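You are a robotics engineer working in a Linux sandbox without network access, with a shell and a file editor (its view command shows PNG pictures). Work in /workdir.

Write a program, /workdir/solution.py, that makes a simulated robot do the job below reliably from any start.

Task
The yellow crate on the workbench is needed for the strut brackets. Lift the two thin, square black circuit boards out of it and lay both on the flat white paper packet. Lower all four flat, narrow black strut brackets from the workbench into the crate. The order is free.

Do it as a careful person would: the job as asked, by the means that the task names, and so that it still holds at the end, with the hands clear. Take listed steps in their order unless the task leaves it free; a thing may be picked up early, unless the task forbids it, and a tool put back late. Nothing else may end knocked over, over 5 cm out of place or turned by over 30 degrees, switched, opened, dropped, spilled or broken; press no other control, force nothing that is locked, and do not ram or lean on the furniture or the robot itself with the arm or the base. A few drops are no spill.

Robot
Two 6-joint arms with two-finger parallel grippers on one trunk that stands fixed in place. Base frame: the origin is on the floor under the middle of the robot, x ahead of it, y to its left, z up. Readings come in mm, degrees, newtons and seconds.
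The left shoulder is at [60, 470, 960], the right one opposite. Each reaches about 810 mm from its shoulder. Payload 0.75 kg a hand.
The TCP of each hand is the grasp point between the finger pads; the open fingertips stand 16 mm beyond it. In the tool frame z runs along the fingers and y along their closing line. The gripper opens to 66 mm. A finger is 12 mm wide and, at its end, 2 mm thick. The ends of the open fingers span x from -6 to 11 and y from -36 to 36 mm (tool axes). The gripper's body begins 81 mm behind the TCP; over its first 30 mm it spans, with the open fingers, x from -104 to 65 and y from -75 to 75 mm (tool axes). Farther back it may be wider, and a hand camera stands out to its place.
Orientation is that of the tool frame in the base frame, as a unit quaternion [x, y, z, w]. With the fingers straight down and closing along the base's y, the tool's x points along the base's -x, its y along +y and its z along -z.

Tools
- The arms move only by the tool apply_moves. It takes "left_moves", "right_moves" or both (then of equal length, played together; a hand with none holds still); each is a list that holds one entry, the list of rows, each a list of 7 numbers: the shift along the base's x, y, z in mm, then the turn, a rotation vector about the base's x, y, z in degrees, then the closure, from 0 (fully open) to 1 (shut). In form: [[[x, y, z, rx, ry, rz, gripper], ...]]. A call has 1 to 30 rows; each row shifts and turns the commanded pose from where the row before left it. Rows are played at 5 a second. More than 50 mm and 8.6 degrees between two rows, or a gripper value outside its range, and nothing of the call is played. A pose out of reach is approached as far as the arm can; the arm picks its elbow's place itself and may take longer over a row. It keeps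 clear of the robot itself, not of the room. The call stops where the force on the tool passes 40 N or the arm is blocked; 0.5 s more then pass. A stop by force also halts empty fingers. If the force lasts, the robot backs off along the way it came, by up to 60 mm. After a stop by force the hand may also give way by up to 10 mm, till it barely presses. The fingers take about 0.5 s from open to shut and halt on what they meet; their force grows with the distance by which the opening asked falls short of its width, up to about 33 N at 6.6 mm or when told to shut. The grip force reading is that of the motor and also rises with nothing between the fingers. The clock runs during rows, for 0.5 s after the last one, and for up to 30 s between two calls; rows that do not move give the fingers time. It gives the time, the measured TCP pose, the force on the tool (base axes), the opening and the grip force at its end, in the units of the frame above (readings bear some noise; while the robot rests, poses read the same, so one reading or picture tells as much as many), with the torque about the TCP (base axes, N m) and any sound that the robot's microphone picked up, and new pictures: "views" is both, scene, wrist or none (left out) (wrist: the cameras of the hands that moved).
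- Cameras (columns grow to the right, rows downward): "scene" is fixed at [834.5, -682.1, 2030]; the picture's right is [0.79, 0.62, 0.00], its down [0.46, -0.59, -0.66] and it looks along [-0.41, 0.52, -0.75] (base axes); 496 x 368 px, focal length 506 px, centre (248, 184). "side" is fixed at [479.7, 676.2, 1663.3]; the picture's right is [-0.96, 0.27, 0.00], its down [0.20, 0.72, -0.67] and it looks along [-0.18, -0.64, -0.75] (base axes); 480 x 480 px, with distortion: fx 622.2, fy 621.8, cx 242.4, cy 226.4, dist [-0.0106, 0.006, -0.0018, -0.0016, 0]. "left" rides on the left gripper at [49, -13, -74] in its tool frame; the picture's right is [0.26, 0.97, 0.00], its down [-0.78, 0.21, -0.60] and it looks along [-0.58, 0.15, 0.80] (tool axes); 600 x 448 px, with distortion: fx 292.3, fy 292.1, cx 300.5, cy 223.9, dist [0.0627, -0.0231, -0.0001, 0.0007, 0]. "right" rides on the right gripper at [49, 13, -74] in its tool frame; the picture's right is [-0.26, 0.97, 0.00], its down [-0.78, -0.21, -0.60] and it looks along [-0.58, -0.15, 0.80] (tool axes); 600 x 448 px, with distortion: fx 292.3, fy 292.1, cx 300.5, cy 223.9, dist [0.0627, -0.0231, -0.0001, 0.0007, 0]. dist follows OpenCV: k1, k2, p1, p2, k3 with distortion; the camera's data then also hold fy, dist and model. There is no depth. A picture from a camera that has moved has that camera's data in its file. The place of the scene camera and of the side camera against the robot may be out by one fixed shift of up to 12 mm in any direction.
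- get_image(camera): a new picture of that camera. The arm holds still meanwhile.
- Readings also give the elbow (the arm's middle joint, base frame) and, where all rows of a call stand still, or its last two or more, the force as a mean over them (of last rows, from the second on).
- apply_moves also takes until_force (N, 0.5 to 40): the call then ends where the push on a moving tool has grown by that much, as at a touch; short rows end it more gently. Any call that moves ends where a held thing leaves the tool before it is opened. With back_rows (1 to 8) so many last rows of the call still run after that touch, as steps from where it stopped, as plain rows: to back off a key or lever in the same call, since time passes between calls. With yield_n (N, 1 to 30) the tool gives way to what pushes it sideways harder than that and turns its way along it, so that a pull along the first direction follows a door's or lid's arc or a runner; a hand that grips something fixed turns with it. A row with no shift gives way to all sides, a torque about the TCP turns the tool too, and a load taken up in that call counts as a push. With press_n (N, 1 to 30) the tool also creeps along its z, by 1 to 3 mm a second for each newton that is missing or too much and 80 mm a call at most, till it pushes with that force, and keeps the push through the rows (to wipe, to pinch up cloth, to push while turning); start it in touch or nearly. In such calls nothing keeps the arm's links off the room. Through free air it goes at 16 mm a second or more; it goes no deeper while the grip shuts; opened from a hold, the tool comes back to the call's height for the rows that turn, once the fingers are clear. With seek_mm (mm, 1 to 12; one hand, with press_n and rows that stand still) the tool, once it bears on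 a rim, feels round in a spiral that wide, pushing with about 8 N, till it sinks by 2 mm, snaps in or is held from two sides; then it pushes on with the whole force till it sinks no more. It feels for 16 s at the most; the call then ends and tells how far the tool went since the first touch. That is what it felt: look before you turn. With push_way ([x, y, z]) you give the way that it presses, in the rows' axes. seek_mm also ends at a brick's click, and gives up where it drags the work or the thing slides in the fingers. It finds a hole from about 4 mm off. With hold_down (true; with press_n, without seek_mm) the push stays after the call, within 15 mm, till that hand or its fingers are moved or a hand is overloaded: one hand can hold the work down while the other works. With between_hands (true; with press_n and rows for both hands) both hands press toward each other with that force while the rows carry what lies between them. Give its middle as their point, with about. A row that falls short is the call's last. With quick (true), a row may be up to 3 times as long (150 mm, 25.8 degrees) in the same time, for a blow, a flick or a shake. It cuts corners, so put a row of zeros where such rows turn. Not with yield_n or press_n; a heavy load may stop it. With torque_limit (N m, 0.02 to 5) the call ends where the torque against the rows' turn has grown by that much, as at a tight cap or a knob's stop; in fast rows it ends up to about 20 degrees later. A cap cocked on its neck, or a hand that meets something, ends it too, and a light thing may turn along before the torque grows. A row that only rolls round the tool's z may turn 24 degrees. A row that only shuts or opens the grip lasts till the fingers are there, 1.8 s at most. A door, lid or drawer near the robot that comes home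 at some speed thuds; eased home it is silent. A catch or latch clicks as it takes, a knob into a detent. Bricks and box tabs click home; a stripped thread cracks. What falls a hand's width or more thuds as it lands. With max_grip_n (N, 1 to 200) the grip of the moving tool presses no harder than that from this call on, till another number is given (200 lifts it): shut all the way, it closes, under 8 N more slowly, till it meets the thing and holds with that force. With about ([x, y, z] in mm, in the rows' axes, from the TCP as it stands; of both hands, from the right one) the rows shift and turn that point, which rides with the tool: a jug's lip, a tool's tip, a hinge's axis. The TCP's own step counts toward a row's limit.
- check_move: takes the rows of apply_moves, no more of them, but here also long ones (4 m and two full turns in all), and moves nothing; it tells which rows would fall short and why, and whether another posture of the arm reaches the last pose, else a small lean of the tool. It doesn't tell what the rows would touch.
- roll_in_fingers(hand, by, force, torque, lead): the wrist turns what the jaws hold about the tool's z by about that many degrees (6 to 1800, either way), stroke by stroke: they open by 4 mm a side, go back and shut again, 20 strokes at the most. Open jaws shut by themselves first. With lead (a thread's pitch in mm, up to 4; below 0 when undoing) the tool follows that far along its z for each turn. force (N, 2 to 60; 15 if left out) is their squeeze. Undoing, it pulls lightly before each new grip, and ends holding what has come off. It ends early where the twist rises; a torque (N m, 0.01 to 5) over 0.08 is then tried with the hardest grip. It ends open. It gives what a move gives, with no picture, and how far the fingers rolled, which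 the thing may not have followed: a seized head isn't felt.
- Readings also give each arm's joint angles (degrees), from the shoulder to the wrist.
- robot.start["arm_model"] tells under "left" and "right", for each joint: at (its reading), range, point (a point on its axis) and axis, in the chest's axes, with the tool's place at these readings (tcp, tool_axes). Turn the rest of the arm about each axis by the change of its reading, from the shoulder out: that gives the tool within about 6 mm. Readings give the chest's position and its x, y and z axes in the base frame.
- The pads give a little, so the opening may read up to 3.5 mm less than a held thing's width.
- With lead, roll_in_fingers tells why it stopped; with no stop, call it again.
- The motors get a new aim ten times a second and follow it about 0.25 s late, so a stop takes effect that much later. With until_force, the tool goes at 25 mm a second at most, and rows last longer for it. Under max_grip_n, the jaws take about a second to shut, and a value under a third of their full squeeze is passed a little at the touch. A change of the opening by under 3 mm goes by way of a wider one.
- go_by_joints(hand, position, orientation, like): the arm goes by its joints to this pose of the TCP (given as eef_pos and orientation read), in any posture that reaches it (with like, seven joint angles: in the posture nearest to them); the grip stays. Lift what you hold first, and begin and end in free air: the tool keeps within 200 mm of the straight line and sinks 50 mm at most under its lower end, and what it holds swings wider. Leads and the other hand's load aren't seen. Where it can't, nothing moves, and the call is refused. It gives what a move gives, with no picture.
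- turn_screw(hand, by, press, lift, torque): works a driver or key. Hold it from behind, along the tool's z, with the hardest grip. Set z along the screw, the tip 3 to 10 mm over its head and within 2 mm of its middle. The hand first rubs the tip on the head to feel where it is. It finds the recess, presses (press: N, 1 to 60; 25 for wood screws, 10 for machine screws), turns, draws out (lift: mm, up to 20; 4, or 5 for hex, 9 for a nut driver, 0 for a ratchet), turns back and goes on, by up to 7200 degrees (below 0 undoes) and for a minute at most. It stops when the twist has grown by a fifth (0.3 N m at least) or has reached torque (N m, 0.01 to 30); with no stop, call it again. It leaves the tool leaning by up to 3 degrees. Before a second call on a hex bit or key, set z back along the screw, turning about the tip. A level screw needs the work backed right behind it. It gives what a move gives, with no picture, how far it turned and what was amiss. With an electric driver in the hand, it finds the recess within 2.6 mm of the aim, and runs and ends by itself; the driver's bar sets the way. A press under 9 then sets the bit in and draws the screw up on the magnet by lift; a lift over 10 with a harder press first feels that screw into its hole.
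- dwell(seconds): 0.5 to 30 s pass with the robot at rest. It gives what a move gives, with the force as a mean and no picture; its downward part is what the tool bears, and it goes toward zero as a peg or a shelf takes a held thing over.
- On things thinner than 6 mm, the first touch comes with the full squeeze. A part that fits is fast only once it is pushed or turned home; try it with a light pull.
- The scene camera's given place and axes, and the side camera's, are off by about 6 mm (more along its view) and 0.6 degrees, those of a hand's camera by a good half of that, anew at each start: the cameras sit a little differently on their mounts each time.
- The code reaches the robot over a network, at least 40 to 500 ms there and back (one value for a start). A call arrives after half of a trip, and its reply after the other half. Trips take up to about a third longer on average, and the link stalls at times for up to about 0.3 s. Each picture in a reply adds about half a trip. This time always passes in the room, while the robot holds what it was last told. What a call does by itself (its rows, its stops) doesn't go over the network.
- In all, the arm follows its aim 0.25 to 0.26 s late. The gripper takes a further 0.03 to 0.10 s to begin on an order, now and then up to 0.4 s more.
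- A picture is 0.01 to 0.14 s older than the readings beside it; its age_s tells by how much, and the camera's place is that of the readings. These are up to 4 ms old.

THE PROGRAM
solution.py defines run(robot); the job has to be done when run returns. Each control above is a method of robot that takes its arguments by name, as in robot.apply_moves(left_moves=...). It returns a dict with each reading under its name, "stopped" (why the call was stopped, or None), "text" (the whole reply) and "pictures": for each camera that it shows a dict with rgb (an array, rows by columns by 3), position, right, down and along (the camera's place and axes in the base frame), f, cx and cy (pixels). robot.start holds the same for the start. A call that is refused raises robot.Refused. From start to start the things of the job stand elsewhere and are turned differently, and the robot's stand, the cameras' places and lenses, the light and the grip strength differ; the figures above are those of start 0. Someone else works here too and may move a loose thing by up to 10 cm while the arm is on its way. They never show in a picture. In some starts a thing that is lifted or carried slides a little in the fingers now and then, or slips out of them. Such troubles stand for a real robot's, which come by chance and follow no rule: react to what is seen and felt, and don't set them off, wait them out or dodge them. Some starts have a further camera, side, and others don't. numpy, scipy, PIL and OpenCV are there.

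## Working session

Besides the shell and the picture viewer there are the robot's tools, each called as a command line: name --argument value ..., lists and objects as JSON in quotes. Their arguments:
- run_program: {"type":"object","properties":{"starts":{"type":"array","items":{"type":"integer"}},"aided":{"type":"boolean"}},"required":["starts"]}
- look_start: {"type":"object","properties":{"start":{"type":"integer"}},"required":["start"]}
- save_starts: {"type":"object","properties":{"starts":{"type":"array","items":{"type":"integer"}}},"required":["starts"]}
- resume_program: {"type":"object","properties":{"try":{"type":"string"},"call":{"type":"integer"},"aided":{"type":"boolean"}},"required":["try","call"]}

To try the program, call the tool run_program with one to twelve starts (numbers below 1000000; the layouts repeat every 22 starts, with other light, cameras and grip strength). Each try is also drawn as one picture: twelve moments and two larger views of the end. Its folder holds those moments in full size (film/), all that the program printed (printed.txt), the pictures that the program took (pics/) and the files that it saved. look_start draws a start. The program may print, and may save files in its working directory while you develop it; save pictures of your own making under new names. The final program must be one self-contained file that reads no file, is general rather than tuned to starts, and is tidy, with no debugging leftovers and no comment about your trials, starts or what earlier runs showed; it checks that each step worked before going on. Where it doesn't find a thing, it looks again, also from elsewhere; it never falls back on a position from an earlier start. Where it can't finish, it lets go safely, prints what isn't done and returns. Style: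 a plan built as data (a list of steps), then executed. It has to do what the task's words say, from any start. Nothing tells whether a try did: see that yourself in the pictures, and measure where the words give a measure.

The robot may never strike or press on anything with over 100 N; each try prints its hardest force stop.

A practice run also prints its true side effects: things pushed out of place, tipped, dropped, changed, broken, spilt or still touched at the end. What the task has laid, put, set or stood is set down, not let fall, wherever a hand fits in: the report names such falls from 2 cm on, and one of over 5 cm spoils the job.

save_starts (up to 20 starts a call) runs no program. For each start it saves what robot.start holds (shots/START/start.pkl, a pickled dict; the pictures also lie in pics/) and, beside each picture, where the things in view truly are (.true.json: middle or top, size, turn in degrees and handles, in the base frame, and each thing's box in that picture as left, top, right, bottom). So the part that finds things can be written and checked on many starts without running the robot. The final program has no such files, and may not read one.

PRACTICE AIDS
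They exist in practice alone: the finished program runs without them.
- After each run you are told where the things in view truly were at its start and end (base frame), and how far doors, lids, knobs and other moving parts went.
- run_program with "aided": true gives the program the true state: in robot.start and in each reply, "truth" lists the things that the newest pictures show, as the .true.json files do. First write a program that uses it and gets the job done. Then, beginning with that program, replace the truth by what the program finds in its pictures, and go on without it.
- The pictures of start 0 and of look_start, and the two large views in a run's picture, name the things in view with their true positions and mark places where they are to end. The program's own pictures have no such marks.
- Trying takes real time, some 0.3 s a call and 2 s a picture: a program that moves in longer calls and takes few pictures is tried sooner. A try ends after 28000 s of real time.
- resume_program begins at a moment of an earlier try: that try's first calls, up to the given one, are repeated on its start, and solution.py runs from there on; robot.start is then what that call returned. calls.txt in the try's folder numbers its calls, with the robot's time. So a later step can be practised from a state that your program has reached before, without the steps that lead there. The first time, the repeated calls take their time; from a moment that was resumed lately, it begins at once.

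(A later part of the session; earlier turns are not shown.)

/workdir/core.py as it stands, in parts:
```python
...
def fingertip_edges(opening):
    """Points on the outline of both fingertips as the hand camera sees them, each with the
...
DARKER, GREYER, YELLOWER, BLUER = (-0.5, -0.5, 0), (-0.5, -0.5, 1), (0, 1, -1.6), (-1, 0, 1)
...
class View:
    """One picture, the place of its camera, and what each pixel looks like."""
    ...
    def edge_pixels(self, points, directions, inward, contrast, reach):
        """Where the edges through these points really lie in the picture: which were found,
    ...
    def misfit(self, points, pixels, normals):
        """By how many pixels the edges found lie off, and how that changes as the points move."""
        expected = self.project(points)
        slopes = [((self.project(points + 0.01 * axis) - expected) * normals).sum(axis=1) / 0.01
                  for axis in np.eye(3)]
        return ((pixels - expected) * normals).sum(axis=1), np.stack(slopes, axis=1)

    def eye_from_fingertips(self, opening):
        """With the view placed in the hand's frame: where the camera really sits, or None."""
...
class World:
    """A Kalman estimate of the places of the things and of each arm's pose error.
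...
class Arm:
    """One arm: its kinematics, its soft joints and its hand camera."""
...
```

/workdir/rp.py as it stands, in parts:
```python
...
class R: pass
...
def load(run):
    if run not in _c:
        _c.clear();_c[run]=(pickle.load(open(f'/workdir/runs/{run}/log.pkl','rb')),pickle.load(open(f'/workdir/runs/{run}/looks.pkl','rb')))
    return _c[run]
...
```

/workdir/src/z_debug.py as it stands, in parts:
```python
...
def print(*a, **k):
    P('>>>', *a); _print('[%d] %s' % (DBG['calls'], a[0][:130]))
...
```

```bash
cd /workdir && cat src/d_plan.py
```

```text
# ---------------------------------------------------------------------------------- planning

TRAVEL_Z = RIM_Z + 25        # the fingertips' height between places
CARRY_Z = BENCH_Z + 38       # their height with a board, wherever the crate allows
FEASIBLE = 18.0              # the highest cost of a pose that is still gone to
EASY_REACH = 596.0           # a crate farther from the shoulder leaves the hand no room in it
RELEASE = 7.0                # how far the jaws open to let a part go


@dataclass
class Aim:
    """A hand pose that belongs to a thing, and follows it as its estimate gets better."""
    anchor: Thing
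    anchor_place: np.ndarray
    planned: np.ndarray
    opening: float
    cost: float

    @property
    def pose(self):
        x, y, yaw = carried(self.planned[[0, 1, 3]], self.anchor_place, self.anchor.place)
        return np.r_[x, y, self.planned[2], yaw, self.planned[4:]]

    @property
    def stale(self):
        return (not self.anchor.known or not self.anchor.world.crate.known
                or np.linalg.norm(self.anchor.place - self.anchor_place) > 10)


def minimise(cost, low, high):
    """Sample ever more narrowly round the best parameters so far; return them and their cost."""
    random = np.random.default_rng(0)
    best, spread = (low + high) / 2, (high - low) / 3
    for _ in range(7):
        trials = np.clip(best + random.normal(size=(90, len(best))) * spread, low, high)
        trials[0] = best
        costs = cost(trials)
        best, spread = trials[costs.argmin()], spread * 0.65
    return best, costs.min()


class Planner:
    """Chooses hand poses that the arm reaches with ease and that keep clear of things."""

    def __init__(self, arm):
        self.arm, self.world = arm, arm.world

    def clearance(self, poses, opening, thing):
        """For hand poses: the gap between a thing and the hand or its load."""
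        kind, load = thing.kind, self.arm.load
        points = at_heights(along_outline(kind.outline, 6), kind.height)
        if kind is CRATE:
            inside = along_outline(CRATE_OPENING, 6)
            points = np.r_[points, at_heights(inside, kind.height), at_heights(inside[::2], 35, 8)]
        local = (thing.to_world(points) - poses[:, None, :3]) @ axes_of(poses)
        gap = hand_distance(local, opening)
        return (np.minimum(gap, load.distance(local)) if load else gap).min(axis=1)

    def crowding(self, poses, opening, ignore=None):
        """A cost for hand poses that bring the hand or its load near the crate or a part."""
        cost = np.zeros(len(poses))
        for thing in (self.world.crate, *self.world.parts):
            near = thing.margin(poses).max() > (-130 if thing.kind is CRATE else -50)
            if near and thing.known and thing is not ignore:
                toll = (np.maximum(6.5 - self.clearance(poses, opening, thing), 0) / 2) ** 2
                cost += 7 * np.tanh(toll / 20) if thing.heaped else toll
        return cost

    def aim_near(self, anchor, spot, yaw, freedom, opening, ground, judge=None, ignore=None):
        """The best pose in which the hand, or its load, touches the ground near a spot.
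        Freedom tells how far it may stray: along and across the yaw, in yaw, and in roll."""
        yaw = self.arm.bearing(spot) + wrap(yaw - self.arm.bearing(spot))
        lowest = np.array([[x, y * opening / 2, 0] for x in (-4.8, 4.8) for y in (-1, 1)])
        lowest = np.r_[lowest, self.arm.load.corners] if self.arm.load else lowest

        def poses_of(trials):
            along, across, skew, roll, lean = trials.T
            xy = spot + along[:, None] * heading(yaw) + across[:, None] * heading(yaw + 90)
            poses = np.c_[xy, np.zeros(len(xy)), yaw + skew, lean, roll]
            poses[:, 2] = ground - (axes_of(poses)[:, 2] @ lowest.T).min(axis=1)
            return poses

        def cost(trials):
            poses = poses_of(trials)
            return (((trials[:, :4] / freedom) ** 2).sum(axis=1) + ((poses[:, 4] - 8) / 14) ** 2
                    + ((poses[:, 3] - self.arm.bearing(spot)) / 100) ** 2 + self.arm.strain(poses)
                    + self.crowding(poses, opening, ignore) + (judge(poses) if judge else 0))

        best, least = minimise(cost, np.r_[np.negative(freedom), -14], np.r_[freedom, 36])
        return Aim(anchor, anchor.place.copy(), poses_of(best[None])[0], opening, least)

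    def grasps(self, part):
        """Poses that straddle a part. Each miss makes all of them dearer, those like it most."""
        kind = part.kind
        freedom, step = ((9, 1.5, 8, 0.4), 90) if kind is BOARD else ((12, 2, 10, 6), 180)

        def judge(poses):
            return sum(5 + 4 * np.exp(-(((poses[:, :2] - miss[:2]) / 10) ** 2).sum(axis=1)
                                      - (wrap(poses[:, 3] - miss[3], 180) / 30) ** 2) for miss in part.misses)

        return [self.aim_near(part, part.xy, part.place[2] + quarter, freedom,
                              kind.width + 2 * kind.play, part.base, judge, ignore=part)
                for quarter in range(0, 360, step)]

    def pokes(self, part):
        """Poses that put the shut fingertips on top of a part."""
        return [self.aim_near(part, part.xy, part.place[2] + half, (*(0.55 * part.kind.half), 90, 20), 0,
                              part.base + part.kind.top, ignore=part) for half in (0, 180)]

    def freeing_shift(self, part):
        """A short shift after which the hand has room to take a part."""
        crate, packet, place = self.world.crate, self.world.packet, part.place.copy()
        if crate.margin(place) > 0:
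            return crate.xy - place[:2]
        in_the_way = [crate] if packet.margin(place) > 0 else [crate, packet]

        def cost(shift):
            part.place[:2] += shift
            corners = part.to_world(part.kind.corners)
            blocked = any(thing.margin(corners).max() > 0 for thing in in_the_way)
            least = np.inf if blocked else min(aim.cost for aim in self.grasps(part))
            part.place[:] = place
            return least

        return min(40 * heading(np.arange(0, 360, 45)), key=cost)

    def set_downs(self, target):
        """Poses that lay the held part on the packet or on the crate's floor, level if possible."""
        load, in_crate = self.arm.load, target.kind is CRATE
        slots = grid([-31, 31], [-17, 17] if in_crate else [0]).reshape(-1, 2)
        freedom = (14, 9, 45, 9) if in_crate else (20, 16, 45, 9)

        def judge(poses):
            axes = axes_of(poses)
            corners = poses[:, None, :3] + load.corners @ axes.transpose(0, 2, 1)
            tilt = np.degrees(np.arccos(np.clip(axes[:, 2] @ load.axes[:, 2], -1, 1)))
            overhang = np.maximum(11 - target.margin(corners).min(axis=1), 0)
            askew = np.sin(np.radians(poses[:, 3] - target.place[2])) ** 2
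            return (tilt / 12) ** 2 + (3 * askew if in_crate else (overhang / 3) ** 2)

        spots = target.to_world(at_heights(slots, 0))[:, :2]
        return [self.aim_near(target, spot, yaw, freedom, self.arm.opening + RELEASE,
                              self.world.ground(spot), judge)
                for spot in spots for yaw in target.place[2] + np.arange(0, 360, 90)
                if abs(wrap(yaw - self.arm.bearing(spot))) < 100]

    def nearer_side(self):
        """The direction from the crate's middle to its long wall on the arm's side."""
        crate = self.world.crate
        return np.sign(crate.to_local(self.arm.shoulder)[1]) * heading(crate.place[2] + 90)

    def wall_grips(self, crate):
        """Poses that straddle the rim of that wall."""
        spot = crate.xy + self.nearer_side() * (CRATE.half[1] - 1.5)
        return [self.aim_near(crate, spot, crate.place[2] + half, (35, 0.1, 0.1, 0.1), 26, RIM_Z - 14,
                              ignore=crate) for half in (0, 180)]

    def helpful_slide(self):
        """A shift that brings the crate within easy reach, as far as the things beside it allow."""
        crate, shift = self.world.crate, np.zeros(2)
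        beside = [thing.to_world(thing.kind.corners)[:, :2] for thing in self.world.things[1:]
                  if thing.known and crate.margin(thing.xy) < 0]
        while crate.known and np.linalg.norm(crate.xy + shift - self.arm.shoulder[:2]) > EASY_REACH:
            if np.linalg.norm(shift) > 90 or any(crate.margin(xy - shift).max() > -14 for xy in beside):
                break
            shift += 2 * self.nearer_side()
        return shift

    def way_up(self, pose, opening, ignore=None):
        """Poses from a low one up to the height of travel: straight up, unless the arm's reach
        makes the hand lean more and draw back."""
        changes = np.stack(np.meshgrid([0, 3, 6, 10, 15], [0, -3, 3], [0, 1.5, 3, 5]), axis=-1)
        back, aside, tilt = changes.reshape(-1, 3).T
        bearing, way = self.arm.bearing(pose), [pose]
        outward = heading(bearing - pose[3])
        while way[-1][2] < TRAVEL_Z - 1:
            rise = min(14, TRAVEL_Z - way[-1][2])
            shift = -back[:, None] * heading(bearing) + aside[:, None] * heading(bearing + 90)
            poses = raised(way[-1], rise) + np.c_[shift * (len(way) > 1), 0 * tilt, 0 * tilt,
                                                  tilt[:, None] * outward]
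            cost = (back / 12) ** 2 + (aside / 5) ** 2 + (tilt / 5) ** 2 + self.arm.strain(poses)
            way.append(poses[(cost + self.crowding(poses, opening, ignore)).argmin()])
        return way

    def low_way(self, start, end):
        """Poses from over one pose to over another: out of the crate straight across its long
        wall, then down as soon as the crate allows."""
        crate, way = self.world.crate, [start.copy()]
        if crate.margin(start) > 0:
            here, there = crate.to_local(start[:3]), crate.to_local(end[:3])
            here[1] = np.clip(there[1], -CRATE.half[1] - 35, CRATE.half[1] + 35)
            way = np.linspace(start, np.r_[crate.to_world(here), start[3:]], 6)
        way, heights = np.r_[way, np.linspace(way[-1], end, 16)[1:]], np.linspace(TRAVEL_Z, CARRY_Z, 12)
        for pose in way:
            column = raised(pose, heights[:, None] - pose[2])
            clear = np.cumprod(self.clearance(column, self.arm.opening, crate) > 13)
            pose[2] = heights[max(clear.sum() - 1, 0)]
        way[:, 2] = [way[max(k - 1, 0):, 2].max() for k in range(len(way))]
        return way

    def lookout(self, xy, height, swing=0.0, past_load=False):
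        """A pose from which the hand camera sees a point on the bench, steeply and past the
        fingers, or off to the side where a load does not hide it."""
        yaw, point = self.arm.bearing(xy) + swing, np.r_[xy, BENCH_Z]
        side = -np.sign(self.arm.eye[1])
        sight = [-0.1, 0.5 * side, 0.86] if past_load else [-0.31, 0.065 * side, 0.95]

        def poses_of(trials):
            level = np.ones(len(trials))
            return np.c_[xy + trials[:, :2], level * (BENCH_Z + height), level * yaw, trials[:, 2], 0 * level]

        def cost(trials):
            poses = poses_of(trials)
            axes = axes_of(poses)
            ray = point - poses[:, :3] - axes @ self.arm.eye
            ray /= np.linalg.norm(ray, axis=1, keepdims=True)
            astray = (ray[:, None] @ axes)[:, 0] - sight
            return (((astray / 0.07) ** 2).sum(axis=1) + ((ray[:, :2] / 0.3) ** 2).sum(axis=1)
                    + ((poses[:, 4] - 5) / 15) ** 2 + self.arm.strain(poses))

        best = minimise(cost, np.array([-250, -250, -5]), np.array([250, 250, 40]))[0]
        return poses_of(best[None])[0]
```

```bash
cd /workdir && cat src/e_job.py; cat src/z_debug.py; cat rp.py; cat mk.py
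```

```text
# --------------------------------------------------------------------------------------- job

LOOK_HEIGHT, HOVER = 41.0, 13.0      # heights over an aim at which the hand halts on its way down
SQUEEZE = 12.0                       # in newtons


class Job:
    """The actions that the plan is made of."""

    def __init__(self, robot):
        self.robot, self.world = robot, World()
        self.arms = [Arm(robot, side, self.world) for side in ("left", "right")]
        self.arm, self.planner = self.arms[0], Planner(self.arms[0])
        self.targets = {BOARD: self.world.packet, BRACKET: self.world.crate}
        self.chosen = self.surveyed = self.reviewed = False
        self.crate_home = None       # where the crate stood, while it is slid away from there
        self.last_grasp = None

    # ---- getting about

    def rise(self, ignore=None):
        arm = self.arm
        if arm.pose[2] < TRAVEL_Z - 12:
            arm.move(*self.planner.way_up(arm.pose, arm.opening, ignore)[1:], step=15)

    def travel(self, pose):
        self.rise()
        self.arm.move(pose, step=30)

    def way_up_from(self, aim):
        return self.planner.way_up(aim.pose, aim.opening, None if self.arm.load else aim.anchor)

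    def descend(self, aim, height=LOOK_HEIGHT):
        low, high = aim.pose[2] + height, self.arm.pose[2] + 7
        self.arm.move(*[pose for pose in self.way_up_from(aim)[::-1] if low < pose[2] < high], step=10)

    def hover(self, aim):
        self.descend(aim, HOVER + 7)
        self.arm.settle(aim.pose, HOVER)

    def carry_low(self, aim):
        """Carry a board to over an aim close to the bench, for only its thin edges are held."""
        arm = self.arm
        if self.world.crate.margin(arm.pose) > 0:
            self.rise()
        arm.move(*self.planner.low_way(arm.pose, self.way_up_from(aim)[2]))

    def sees(self, thing):
        self.arm.look()
        return thing.in_sight

    def close_in(self, aim):
        """Bring the hand to just over an aim, unless the camera shows that the aim is stale."""
        arm, anchor = self.arm, aim.anchor
        if anchor.kind is PACKET:
            self.carry_low(aim)
        else:
            self.travel(self.way_up_from(aim)[-1])
        if not arm.load:
            arm.set_opening(aim.opening)
        sightings = [self.sees(anchor)]
        for lower in () if arm.load else (self.descend, self.hover):
            if not aim.stale:
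                lower(aim)
                sightings.append(self.sees(anchor))
        anchor.known &= any(sightings[-2:])
        if not aim.stale:
            self.descend(aim)
            self.hover(aim)
        return not aim.stale

    def approach(self, things, aims_at):
        """Choose the best aim at some things and go to it; choose anew if they have moved."""
        crate = self.world.crate
        for attempt in range(4):
            thing = self.find(things)[0]
            if thing.lies_on(crate, -5):
                self.look_at(crate.xy, 135)
            elif attempt:
                self.look_at(thing.xy, 135, past_load=True)
            self.find([crate])
            aims = [aim for thing in self.find(things) for aim in aims_at(thing)]
            aim = min(aims, key=lambda aim: aim.cost)
            if aim.cost > FEASIBLE:
                raise NoRoom(f"the hand has no room at the {aim.anchor.kind.name}")
            if self.close_in(aim):
                return aim
        raise Setback(f"the {things[0].kind.name} keeps turning up elsewhere")

    # ---- finding things

    def scan_room(self):
        """Find roughly, with the fixed cameras, the things whose places are not known."""
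        world = self.world
        for camera in ("side", "scene"):
            if camera in self.robot.start["pictures"]:
                view = View(self.robot.get_image(camera=camera)["pictures"][camera])
                for arm in self.arms:
                    arm.blank_out_in(view)
                world.discover(view, CRATE, np.array([450.0, 0.0]), 600)
                for kind in KINDS[1:] if world.crate.known else ():
                    world.discover(view, kind, world.crate.xy, 420 if kind is PACKET else 320, self.arm.held)

    def look_at(self, xy, height, swing=0.0, past_load=False):
        self.travel(self.planner.lookout(xy, height, swing, past_load and self.arm.load))
        if not self.arm.load and self.arm.opening < FULL_OPENING - 3:
            self.arm.set_opening(FULL_OPENING)
        return self.arm.look()

    def find(self, things):
        """Those of some things whose places are known; if none is, look round until one is."""
        world = self.world
        last = things[0].xy
        lookouts = [(last, 160, 0), *[(world.crate.xy, 130, swing) for swing in (0, -45, 45)],
                    (last, 200, -30), (last, 200, 30),
                    *[(last + 120 * heading(angle), 180, 0) for angle in range(0, 360, 60)]]
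        lookouts.insert(1 if self.arm.load else 6, None)     # a load hides much from the hand camera
        for lookout in lookouts:
            if any(thing.known for thing in things):
                break
            if lookout:
                self.look_at(*lookout, past_load=True)
            else:
                self.travel(self.arm.rest_pose)
                self.scan_room()
        found = [thing for thing in things if thing.known]
        if not found:
            raise Setback(f"no {things[0].kind.name} is to be seen")
        return found

    def choose_arm(self):
        """See where the work is, take the arm nearer to it, and move the other one away."""
        world = self.world
        self.scan_room()
        if not (world.crate.known and world.packet.known):
            for arm in self.arms:
                arm.move(arm.rest_pose, step=30)
            self.scan_room()
        if not world.crate.known:
            raise Setback("the crate is not to be seen")
        places = np.array([thing.xy for thing in world.things if thing.known])
        nearer, farther = sorted(self.arms, key=lambda arm: np.linalg.norm(
            places - arm.shoulder[:2], axis=1).max())
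        if np.linalg.norm(farther.pose[:2] - farther.rest_pose[:2]) > 50:
            farther.move(farther.rest_pose, step=30)
        self.arm, self.planner, self.chosen = nearer, Planner(nearer), True

    def survey(self):
        """Look the work over with the hand camera, which also shows the arm's own error."""
        world = self.world
        crate = world.crate.xy
        beside = world.packet.xy if world.packet.known else crate + [150, 0]
        for thing in world.things:
            if not thing.known:
                world.mean[thing.slot][:2] = crate if thing.kind is BOARD else (crate + beside) / 2
            thing.known = False
        brackets = np.mean([bracket.xy for bracket in world.all(BRACKET)], axis=0)
        self.look_at(brackets, 170, -20)
        self.look_at(brackets, 110, 25)
        self.look_at(beside, 130, 0)
        self.look_at(crate, 140, -25)
        self.find([world.crate])
        self.find([world.packet])
        if not self.arm.eye_checked:
            raise Setback("the hand camera has not seen its fingertips clearly")
        self.surveyed = True

    # ---- handling

    def pick(self, parts):
        arm = self.arm
        aim = self.approach(parts, self.planner.grasps)
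        part = aim.anchor
        part.misses.append(aim.pose)
        if arm.touch_down(aim.pose) > (15 if part.fallen else 5):        # a fallen part may lie on another
            raise Setback(f"a finger came down on something beside the {part.kind.name}")
        arm.grip(SQUEEZE)
        if not arm.holds(part.kind):
            arm.set_opening(aim.opening)
            raise Setback(f"the fingers missed the {part.kind.name}")
        arm.take(part)
        self.last_grasp, self.reviewed = aim, False

    def drag_free(self, parts):
        """Draw a part, with the fingertips on top of it, away from what keeps the hand off it."""
        arm = self.arm
        aim = self.approach(parts, self.planner.pokes)
        part = aim.anchor
        part.misses = []
        shift = self.planner.freeing_shift(part)
        arm.touch_down(aim.pose)
        pressed = raised(arm.pose, -9)
        arm.move(pressed, pressed + [*shift, 0, 0, 0, 0], step=5, in_free_air=False)
        self.world.put(part, part.place + [*shift, 0])
        self.rise(part)
        self.look_at(part.xy, 135)

    def set_down(self, aim):
        """From just over an aim: lower the held part till it rests, let it go, and look."""
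        arm, part = self.arm, self.arm.load.thing
        arm.touch_down(aim.pose)
        arm.ease()
        self.world.put(part, arm.load_place())
        arm.load, part.fallen = None, False
        arm.set_opening(aim.opening)
        self.rise(part)
        arm.look()

    def waiting(self, kind):
        return [part for part in self.world.all(kind)
                if part.fallen or not part.lies_on(self.targets[kind], -5)]

    def fetch(self, kind):
        """Pick up a part that waits, unless a fresh look shows that it is at its target after all."""
        self.find([self.targets[kind]])
        if self.waiting(kind):
            self.find(self.waiting(kind))
        if any(part.known for part in self.waiting(kind)):
            try:
                self.pick(self.waiting(kind))
            except NoRoom:
                self.drag_free(self.waiting(kind))
                raise

    def transfer(self, kind):
        """Bring one more part to its target."""
        if not self.arm.load:
            self.fetch(kind)
        for part in self.arm.held:
            self.set_down(self.approach([self.targets[part.kind]], self.planner.set_downs))

    def put_back(self):
        """Lay a part that cannot be brought to its target down where it was taken from."""
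        aim = self.last_grasp
        self.travel(self.way_up_from(aim)[-1])
        self.descend(aim)
        self.hover(aim)
        self.set_down(aim)

    def slide_crate(self, shift):
        """Take the crate by the rim of a wall and slide it over the bench."""
        arm, crate = self.arm, self.world.crate
        self.look_at(crate.xy, 135)
        aim = min(self.planner.wall_grips(self.find([crate])[0]), key=lambda aim: aim.cost)
        self.travel(raised(aim.pose, 42))
        arm.set_opening(aim.opening)
        arm.look()
        if aim.stale or aim.cost > FEASIBLE:
            raise Setback("the crate's wall is not where the hand can take it")
        arm.move(raised(aim.pose, 22), aim.pose, step=6)
        arm.grip(SQUEEZE)
        try:
            arm.move(arm.pose + [*shift, 0, 0, 0, 0], step=5, in_free_air=False)
            self.world.put(crate, crate.place + [*shift, 0])
        finally:
            arm.set_opening(aim.opening)
        self.rise(crate)
        self.look_at(crate.xy, 135)
        self.find([crate])

    def fetch_crate(self):
        if self.crate_home is None:
            self.crate_home = self.world.crate.xy
        self.slide_crate(self.planner.helpful_slide())

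    def return_crate(self):
        crate = self.find([self.world.crate])[0]
        if np.linalg.norm(self.crate_home - crate.xy) > 10:
            self.slide_crate(self.crate_home - crate.xy)
        if np.linalg.norm(self.crate_home - crate.xy) < 12:
            self.crate_home = None

    def review(self):
        """Look at the bench, the packet and the crate once more for parts that are astray."""
        world = self.world
        for xy, height in (((world.packet.xy + world.crate.xy) / 2, 190), (world.packet.xy, 120)):
            self.look_at(xy, height)
        self.find([world.packet])
        for board in world.all(BOARD):
            board.known = board.in_sight
        view = self.look_at(world.crate.xy, 170)
        self.find([world.crate])
        unseen = [bracket for bracket in world.all(BRACKET) if not bracket.in_sight]
        if unseen:
            for place in world.candidates(view, unseen[0], world.crate.xy, 220):
                if world.crate.margin(place) < -15 and unseen:
                    world.put(unseen.pop(), place)
        self.reviewed = True

    def recover(self):
        """After a setback: note a part that has left the fingers, and get the hand clear."""
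        arm = self.arm
        if arm.load:
            arm.send([], rest=3)
            part = arm.load.thing
            if not arm.holds(part.kind):
                self.world.mean[part.slot], part.fallen = arm.load_place(), True
                arm.load = None
        self.rise()

    def withdraw(self):
        self.travel(self.arm.rest_pose)


@dataclass
class Step:
    name: str
    action: Callable
    is_done: Callable
    attempts: int = 3
    vital: bool = False      # nothing after it can be done without it


def make_plan(job):
    def transfers(kind, words, attempts):
        steps = [Step(words.format(number), lambda: job.transfer(kind),
                      lambda number=number: len(job.waiting(kind)) <= kind.count - number, attempts)
                 for number in range(1, kind.count + 1)]
        return [*steps, Step(f"let go of the {kind.name}", job.put_back,
                             lambda: all(part.kind is not kind for part in job.arm.held))]

    def round_of_transfers(attempts):
        return [*transfers(BOARD, "lay board {} on the packet", attempts),
                *transfers(BRACKET, "lower bracket {} into the crate", attempts)]

    def crate_is_handy():
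        return (job.arm.load or not job.waiting(BOARD) + job.waiting(BRACKET)
                or np.linalg.norm(job.planner.helpful_slide()) < 12)

    return [
        Step("find the work and choose an arm", job.choose_arm, lambda: job.chosen, vital=True),
        Step("look the work over", job.survey, lambda: job.surveyed, vital=True),
        Step("slide the crate within easy reach", job.fetch_crate, crate_is_handy),
        *round_of_transfers(8),
        *round_of_transfers(5),      # a part that could not be taken may have come free meanwhile
        Step("slide the crate back to its place", job.return_crate, lambda: job.crate_home is None),
        Step("check the result", job.review, lambda: job.reviewed, 4),
        Step("withdraw the hand", job.withdraw, lambda: job.arm.pose[2] > job.arm.rest_pose[2] - 25),
    ]


def next_step(plan):
    """The first step that is not done and may still be tried."""
    for step in plan:
        if not step.is_done() and (step.attempts or step.vital):
            return step if step.attempts else None
    return None


def run(robot):
    job = Job(robot)
    plan = make_plan(job)
    while step := next_step(plan):
        step.attempts -= 1
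        for action in (step.action, job.recover):
            try:
                action()
                break
            except (Setback, robot.Refused, np.linalg.LinAlgError) as setback:
                print(f"{step.name}: {setback}")
    undone = dict.fromkeys(step.name for step in plan if not step.is_done())
    print("Not done: " + "; ".join(undone) if undone else "The job is done.")


# ================= development tail
import sys, time, pickle, traceback
sys.path.insert(0, '/workdir')
from draw import overlay
np.set_printoptions(precision=1, suppress=True, linewidth=220)
NAMES = {'yellow crate': CRATE, 'white packet': PACKET, 'square sensor board': BOARD, 'strut bracket': BRACKET}
DBG = dict(n=0, t=0.0, calls=0, log=[])
def _wrap(cls, name, after):
    f = getattr(cls, name)
    def g(self, *a, **k):
        r = f(self, *a, **k)
        after(self, r, *a, **k)
        return r
    setattr(cls, name, g)
def P(*a):
    with open('debug.txt', 'a') as f: _print('[%d %.0fs]' % (DBG['calls'], DBG['t']), *a, file=f)
_print = print
def print(*a, **k):
    P('>>>', *a); _print('[%d] %s' % (DBG['calls'], a[0][:130]))
def off(arm, pose):
    o = arm.pose - pose
    return np.r_[o[:2] @ turn(UP * pose[3])[:2, :2], o[2], wrap(o[3:])]
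_observe = World.observe
def observe(self, view, arm, left_out=()):
    if any(t.kind.count == 1 for t in left_out):
        P('  distrust', [t.kind.name for t in left_out]); return _observe(self, view, arm, left_out)
    DBG.setdefault('looks', []).append(dict(call=DBG['calls'], mean=self.mean.copy(), spread=self.spread.copy(), known=[t.known for t in self.things],
        joints=arm.joints, opening=arm.opening, eye=arm.eye, side=arm.side, load=arm.load and (self.things.index(arm.load.thing), arm.load.middle, arm.load.axes)))
    _observe(self, view, arm, left_out)
World.observe = observe
def _read(self, r, reply):
    DBG['t'] = reply['time_s']; self.reply = reply
_wrap(Arm, 'read', _read)
def _look(self, view):
    DBG['n'] += 1
    cv2.imwrite('o%03d.jpg' % DBG['n'], overlay(view, self.world, str(DBG['n']))[:, :, ::-1])
    P('look', DBG['n'], self.pose.round().astype(int), ''.join('-ks'[t.known + t.in_sight] for t in self.world.things),
      ' '.join('%s%.2f/%.2f' % q for q in DBG.pop('q', [])))
_wrap(Arm, 'look', _look)
def _follow(self, m, view, thing):
    if m: DBG.setdefault('q', []).append((thing.kind.name[:2], m.quality, m.in_view))
_wrap(World, 'follow', _follow)
def _disc(self, found, *a):
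    for t in found: P('  discovered', t.kind.name, self.things.index(t), t.place)
_wrap(World, 'discover', _disc)
_wrap(Arm, 'move', lambda self, r, *poses, **k: poses and P('  move', len(poses), poses[-1], 'off', off(self, poses[-1]), 'lead', self.lead[[1, 2, 4]]))
_wrap(Arm, 'touch_down', lambda self, r, pose, **k: P('  touch', '%.1f' % r, 'off', off(self, pose), 'lead', self.lead[[1, 2, 4]], 'F', self.reply[self.side + '_wrist_force']))
_wrap(Arm, 'set_opening', lambda self, r, o, **k: P('  opening', '%.1f' % o, self.opening, self.reply[self.side + '_grasp_force']))
_wrap(Arm, 'grip', lambda self, r, f: P('  grip', self.opening, self.reply[self.side + '_grasp_force'], self.pose))
_wrap(Arm, 'settle', lambda self, r, pose, h: P('  settled', off(self, pose), 'lead', self.lead[[1, 2, 4]]))
_wrap(Job, 'approach', lambda self, aim, *o: P(' aim', aim.anchor.kind.name, self.world.things.index(aim.anchor), aim.pose, 'cost %.1f' % aim.cost))
_wrap(Job, 'set_down', lambda self, r, *t: P('PLACED', ' '.join('%d,%d,%d' % tuple(t.place) for t in self.world.things)))
class Proxy:
    def __init__(s, robot): s._r = robot
    def __getattr__(s, n):
        v = getattr(s._r, n)
        if n in ('start', 'Refused'): return v
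        def f(**k):
            DBG['calls'] += 1
            r = v(**k)
            DBG['log'].append((n, k, r))
            if r.get('stopped') or 'sound' in r: P('  STOP', r.get('stopped'), r.get('sound'))
            return r
        return f
_run = run
def run(robot):
    DBG['log'].append(('start', {}, robot.start))
    t0 = time.time()
    try: _run(Proxy(robot))
    except Exception: traceback.print_exc(file=sys.stdout)
    pickle.dump(DBG['log'], open('log.pkl', 'wb')); pickle.dump(DBG.get('looks'), open('looks.pkl', 'wb'))
    P('real time %.0f cpu %.0f' % (time.time() - t0, time.process_time()))
"""replay of one look of a run: returns view, world, arm as they were before observe"""
import pickle, numpy as np, cv2
import os,importlib;globals().update({k:v for k,v in vars(importlib.import_module(os.environ.get("CORE","core"))).items() if k[0]!="_"})
np.set_printoptions(precision=2,suppress=True,linewidth=200)
class R: pass
_c={}
def load(run):
    if run not in _c:
        _c.clear();_c[run]=(pickle.load(open(f'/workdir/runs/{run}/log.pkl','rb')),pickle.load(open(f'/workdir/runs/{run}/looks.pkl','rb')))
    return _c[run]
def look(run,n):
    L,K=load(run);k=K[n-1];r=R();r.start=L[0][2];w=World();a=Arm(r,k['side'],w)
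    w.mean=k['mean'].copy();w.spread=k['spread'].copy()
    for t,kn in zip(w.things,k['known']): t.known=kn
    a.joints=k['joints'];a.opening=k['opening'];a.eye=k['eye'];a.eye_checked=True
    if k['load']: a.load=Load(w.things[k['load'][0]],*k['load'][1:3])
    f=[q for q in K if q['side']==k['side']][0]
    v=View(L[k['call']][2]['pictures'][k['side']],View(L[f['call']][2]['pictures'][k['side']]).tint)
    v.eye,v.axes=a.eye,a.eye_axes
    a.blank_out_hand(v)
    a.place_camera(v)
    return v,w,a
import glob,sys
core=''.join(open(f).read() for f in sorted(glob.glob('/workdir/src/[a-y]_*.py')))
core=core.rstrip('\n')+'\n'
open('/workdir/core.py','w').write(core)
if len(sys.argv)>1:
    open('/workdir/solution.py','w').write(core+''.join(open('/workdir/src/'+t+'.py').read() for t in sys.argv[1:] if t!='final'))
```

```bash
cd /workdir && python3 mk.py && cat > t31.py <<'EOF'
from rp import *
import sys,glob,os
runs=sorted(os.path.basename(os.path.dirname(f)) for f in glob.glob('runs/*/looks.pkl'))
seen={}
for r in runs: seen[int(r.split('start')[1])]=r
data={}
for s,run in sorted(seen.items()):
    try: L,K=load(run)
    except Exception as e: print(run,e);continue
    if not K: continue
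    r=R();r.start=L[0][2]
    side=K[0]['side']
    a=Arm(r,side,World())
    data[s]=dict(run=run,eye=a.eye,axes=a.eye_axes,side=side,pics=[(L[k['call']][2]['pictures'][side],k['opening']) for k in K[:6] if not k['load']])
pickle.dump(data,open('tips.pkl','wb'))
print(len(data),sorted(data))
EOF
python3 t31.py
cat > t32.py <<'EOF'
from rp import *
import sys
D=pickle.load(open('tips.pkl','rb'))
for s,d in D.items():
    out=[]
    for pic,op in d['pics'][:4]:
        v=View(pic);v.eye,v.axes=d['eye'],d['axes']
        points,directions,inward=fingertip_edges(op)
        res=v.eye_from_fingertips(op)
        found,pixels,normals=v.edge_pixels(points,directions,inward,DARKER,3);err,_=v.misfit(points,pixels,normals)
        e=np.where(found,err,np.nan).reshape(6,-1)
        out.append((res is not None,v.eye-d['eye'],np.nanmedian(e,axis=1),found.mean()))
    np.set_printoptions(precision=1)
    print(s,d['side'][0],''.join('y' if o[0] else '-' for o in out),np.median([o[1] for o in out],axis=0),'sd',np.std([o[1] for o in out],axis=0),'err',np.nanmedian([o[2] for o in out],axis=0),'%.2f'%np.mean([o[3] for o in out]))
EOF
python3 t32.py 2>/dev/null
```

```text
55 [0, 1, 2, 3, 5, 6, 7, 8, 9, 10, 11, 12, 13, 14, 15, 16, 17, 18, 19, 21, 22, 23, 24, 25, 26, 27, 28, 29, 34, 41, 45, 46, 47, 48, 49, 50, 51, 52, 53, 54, 55, 56, 57, 58, 59, 60, 61, 62, 63, 64, 65, 66, 67, 68, 74]
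0 l yyyy [-2.3  1.9  7.1] sd [0.1 0.  0. ] err [ 0.4  0.3 -0.2 -0.3 -1.2  0.2] 0.90
1 r yyyy [-3.9 -2.6  2.1] sd [0. 0. 0.] err [ 0.1  0.  -0.1  0.1 -0.2 -0.1] 0.97
2 r yyyy [-0.8 -2.8 -0.9] sd [0.1 0.  0.1] err [-0.1 -1.1 -0.   0.3  0.1 -0.3] 0.92
3 r yyyy [ 2.4  1.5 -6.9] sd [0. 0. 0.] err [ 0.  -0.2 -0.1  0.2  0.1 -0.2] 0.98
5 r yyyy [-1.5  0.3  5.1] sd [0. 0. 0.] err [ 0.3  0.2 -0.3 -0.2 -0.8  0. ] 0.94
6 r yyyy [-5.  -3.7  6.1] sd [0.1 0.  0.1] err [-0.5 -1.6  0.6  0.2  0.3 -0.2] 0.91
7 r y-yy [ 2.  -2.8  2.8] sd [0. 0. 0.] err [ 0.4  0.2 -0.4 -0.1 -1.  -0.1] 0.93
8 r yyyy [-0.3  0.8  1.9] sd [0. 0. 0.] err [ 0.1  0.1 -0.1 -0.  -0.3 -0.2] 0.95
9 r yyyy [ 0.7 -1.7 -1.1] sd [0. 0. 0.] err [ 0.1  0.  -0.1  0.1 -0.1 -0.1] 0.98
10 r yyyy [ 7.8  2.9 -5.5] sd [0. 0. 0.] err [ 0.4  0.3 -0.4 -0.1 -0.6 -0.1] 0.96
11 r yyyy [ 3.4  1.8 -4.7] sd [0. 0. 0.] err [ 0.4  0.3 -0.4 -0.  -0.5 -0.2] 0.96
12 r yyyy [-0.5  0.3 -0.3] sd [0.1 0.  0.1] err [ 0.3  0.3 -0.2 -0.3 -1.1  0.1] 0.91
13 r yy-- [ 3.3  0.7 -0.8] sd [0. 0. 0.] err [ 0.4 -0.  -0.3  0.1 -0.2 -0.2] 0.97
14 r yyyy [-5.2 -2.1  4.4] sd [0. 0. 0.] err [-0.1 -0.7  0.   0.1  0.4 -0.2] 0.97
15 r yyyy [ 1.3 -0.   1.8] sd [0. 0. 0.] err [ 0.  -0.4 -0.2  0.4  0.1 -0.3] 0.97
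16 r yyyy [ 3.2 -2.1 -1.1] sd [0. 0. 0.] err [ 0.  -0.3 -0.1  0.2  0.1 -0.2] 0.97
17 r yyyy [ 4.6 -1.2 -4.2] sd [0. 0. 0.] err [-0.  -0.4 -0.1  0.3  0.2 -0.2] 0.98
18 r yyyy [2.8 1.5 2.7] sd [0. 0. 0.] err [ 0.1 -0.1 -0.2  0.1 -0.  -0.1] 0.97
19 r yyyy [-0.7 -0.3 -0.3] sd [0. 0. 0.] err [-0.3 -0.8  0.2  0.4  0.9 -0.3] 0.91
21 r yyyy [-3.7  0.3  2.1] sd [0. 0. 0.] err [-0.4 -1.2  0.4  0.3  0.4 -0.2] 0.91
22 l y-yy [-3.   0.3  2.8] sd [0. 0. 0.] err [ 0.4  0.2 -0.2 -0.1 -0.3  0.1] 0.93
23 r y-yy [-2.7  0.4  4.5] sd [0. 0. 0.] err [-0.1 -0.4  0.1  0.3  0.2 -0.2] 0.94
24 r -yyy [-0.9 -0.5  3.1] sd [0. 0. 0.] err [ 0.4  0.3 -0.2 -0.1 -0.4 -0. ] 0.94
25 r yyyy [ 3.7 -1.2  0.8] sd [0. 0. 0.] err [ 0.1 -0.1 -0.2  0.1 -0.1 -0.2] 0.97
26 r yyyy [-1.5 -3.4  1. ] sd [0. 0. 0.] err [ 0.  -0.3 -0.1  0.2  0.1 -0.3] 0.96
27 r yyyy [ 3.6 -1.2 -1.1] sd [0. 0. 0.] err [ 0.4  0.3 -0.3 -0.2 -0.9  0.1] 0.93
28 r yy-- [ 0.2 -2.2  1.8] sd [0.1 0.  0.2] err [ 0.6  0.5 -0.4 -0.4 -1.7  0.3] 0.89
29 r yyyy [-0.4  1.6 -3.8] sd [0. 0. 0.] err [ 0.1  0.1 -0.2 -0.  -0.1 -0.1] 0.97
34 r yyy- [-1.4  0.   5. ] sd [0.  0.  0.1] err [-0.1 -0.5 -0.   0.4  0.4 -0.2] 0.95
41 r --yy [ 3.8 -3.1 -4. ] sd [0.  0.  0.1] err [ 0.5  0.5 -0.2 -0.2 -0.7  0. ] 0.91
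45 r yyyy [ 1.7  3.9 -6. ] sd [0.1 0.  0.1] err [ 0.4  0.4 -0.3 -0.4 -1.   0.1] 0.90
46 r yyyy [-8.1 -2.8  7.1] sd [0. 0. 0.] err [ 0.1  0.  -0.1  0.  -0.  -0.1] 0.95
47 r yyyy [-4.2 -2.8  7. ] sd [0. 0. 0.] err [ 0.2 -0.2 -0.3  0.1 -0.1 -0.2] 0.97
48 r yyyy [-2.1  2.3 -2.4] sd [0. 0. 0.] err [-0.1 -0.3  0.   0.3  0.2 -0.2] 0.98
49 r y-yy [ 0.2 -1.3 -1.1] sd [0. 0. 0.] err [ 0.4  0.3 -0.4 -0.1 -0.7 -0. ] 0.95
50 r yyyy [-1.   1.3 -4.7] sd [0. 0. 0.] err [ 0.4  0.4 -0.2 -0.3 -1.2  0.2] 0.93
51 r yyyy [ 3.4 -2.9 -4.9] sd [0. 0. 0.] err [ 0.3  0.4 -0.4 -0.1 -0.6 -0. ] 0.95
52 r yyyy [-0.9  0.2 -1.1] sd [0. 0. 0.] err [ 0.  -0.3 -0.2  0.1  0.1 -0.2] 0.96
53 r yy-y [-3.8 -2.2  5. ] sd [0. 0. 0.] err [-0.3 -1.   0.1  0.3  0.3 -0.2] 0.92
54 r yyyy [-6.  -0.3  7.7] sd [0. 0. 0.] err [-0.  -0.2 -0.   0.1  0.1 -0.1] 0.98
55 r yyyy [-6.3 -3.8  3. ] sd [0.  0.  0.1] err [-0.  -0.2  0.   0.1  0.2 -0.1] 0.98
56 r yyyy [-0.5 -1.8 -2.3] sd [0. 0. 0.] err [ 0.3  0.4 -0.3 -0.2 -0.4 -0. ] 0.95
57 r ---- [ 1.7  2.9 -1.4] sd [0.2 0.  0.2] err [-0.3 -1.   0.1  1.   1.3 -0.4] 0.88
58 r yyyy [-7.5 -3.7  5.5] sd [0. 0. 0.] err [-0.1 -0.4  0.   0.3  0.4 -0.1] 0.97
59 r yyyy [-6.4  0.3  8.3] sd [0. 0. 0.] err [-0.1 -0.1  0.1  0.1  0.1 -0.1] 0.98
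60 r yyyy [-1.3 -0.3  1.5] sd [0. 0. 0.] err [-0.  -0.6 -0.1  0.3  0.3 -0.2] 0.95
61 r yyyy [ 1.1  0.1 -5.9] sd [0. 0. 0.] err [ 0.3  0.2 -0.2 -0.  -0.4 -0.1] 0.96
62 r ---- [-3.8 -2.2  8.7] sd [0.5 0.1 0.1] err [ 0.1  1.7 -1.2 -0.2  0.   0.5] 0.72
63 r yyyy [ 0.9 -5.   4.6] sd [0. 0. 0.] err [ 0.1 -0.3 -0.2  0.2  0.2 -0.2] 0.96
64 r yyyy [-1.1 -2.6  5.9] sd [0. 0. 0.] err [-0.2 -0.5  0.   0.3  0.3 -0.2] 0.98
65 r yy-y [ 8.1  2.  -4. ] sd [0.1 0.1 0.1] err [-0.3 -1.1  0.1  0.5  0.4 -0.4] 0.89
66 l yyy- [-5.4 -1.9  3.8] sd [0.  0.  0.2] err [-0.2 -0.4  0.1  0.4  1.2 -0.6] 0.90
67 r yyyy [0.2 1.4 2.4] sd [0. 0. 0.] err [-0.  -0.2 -0.   0.3  0.  -0.3] 0.96
68 r yyyy [-1.6  0.2  3.3] sd [0. 0. 0.] err [-0.1 -0.5  0.   0.3  0.3 -0.2] 0.95
74 r y-yy [ 0.1  3.3 -0.7] sd [0. 0. 0.] err [ 0.4  0.4 -0.3 -0.3 -1.2  0.1] 0.92
```

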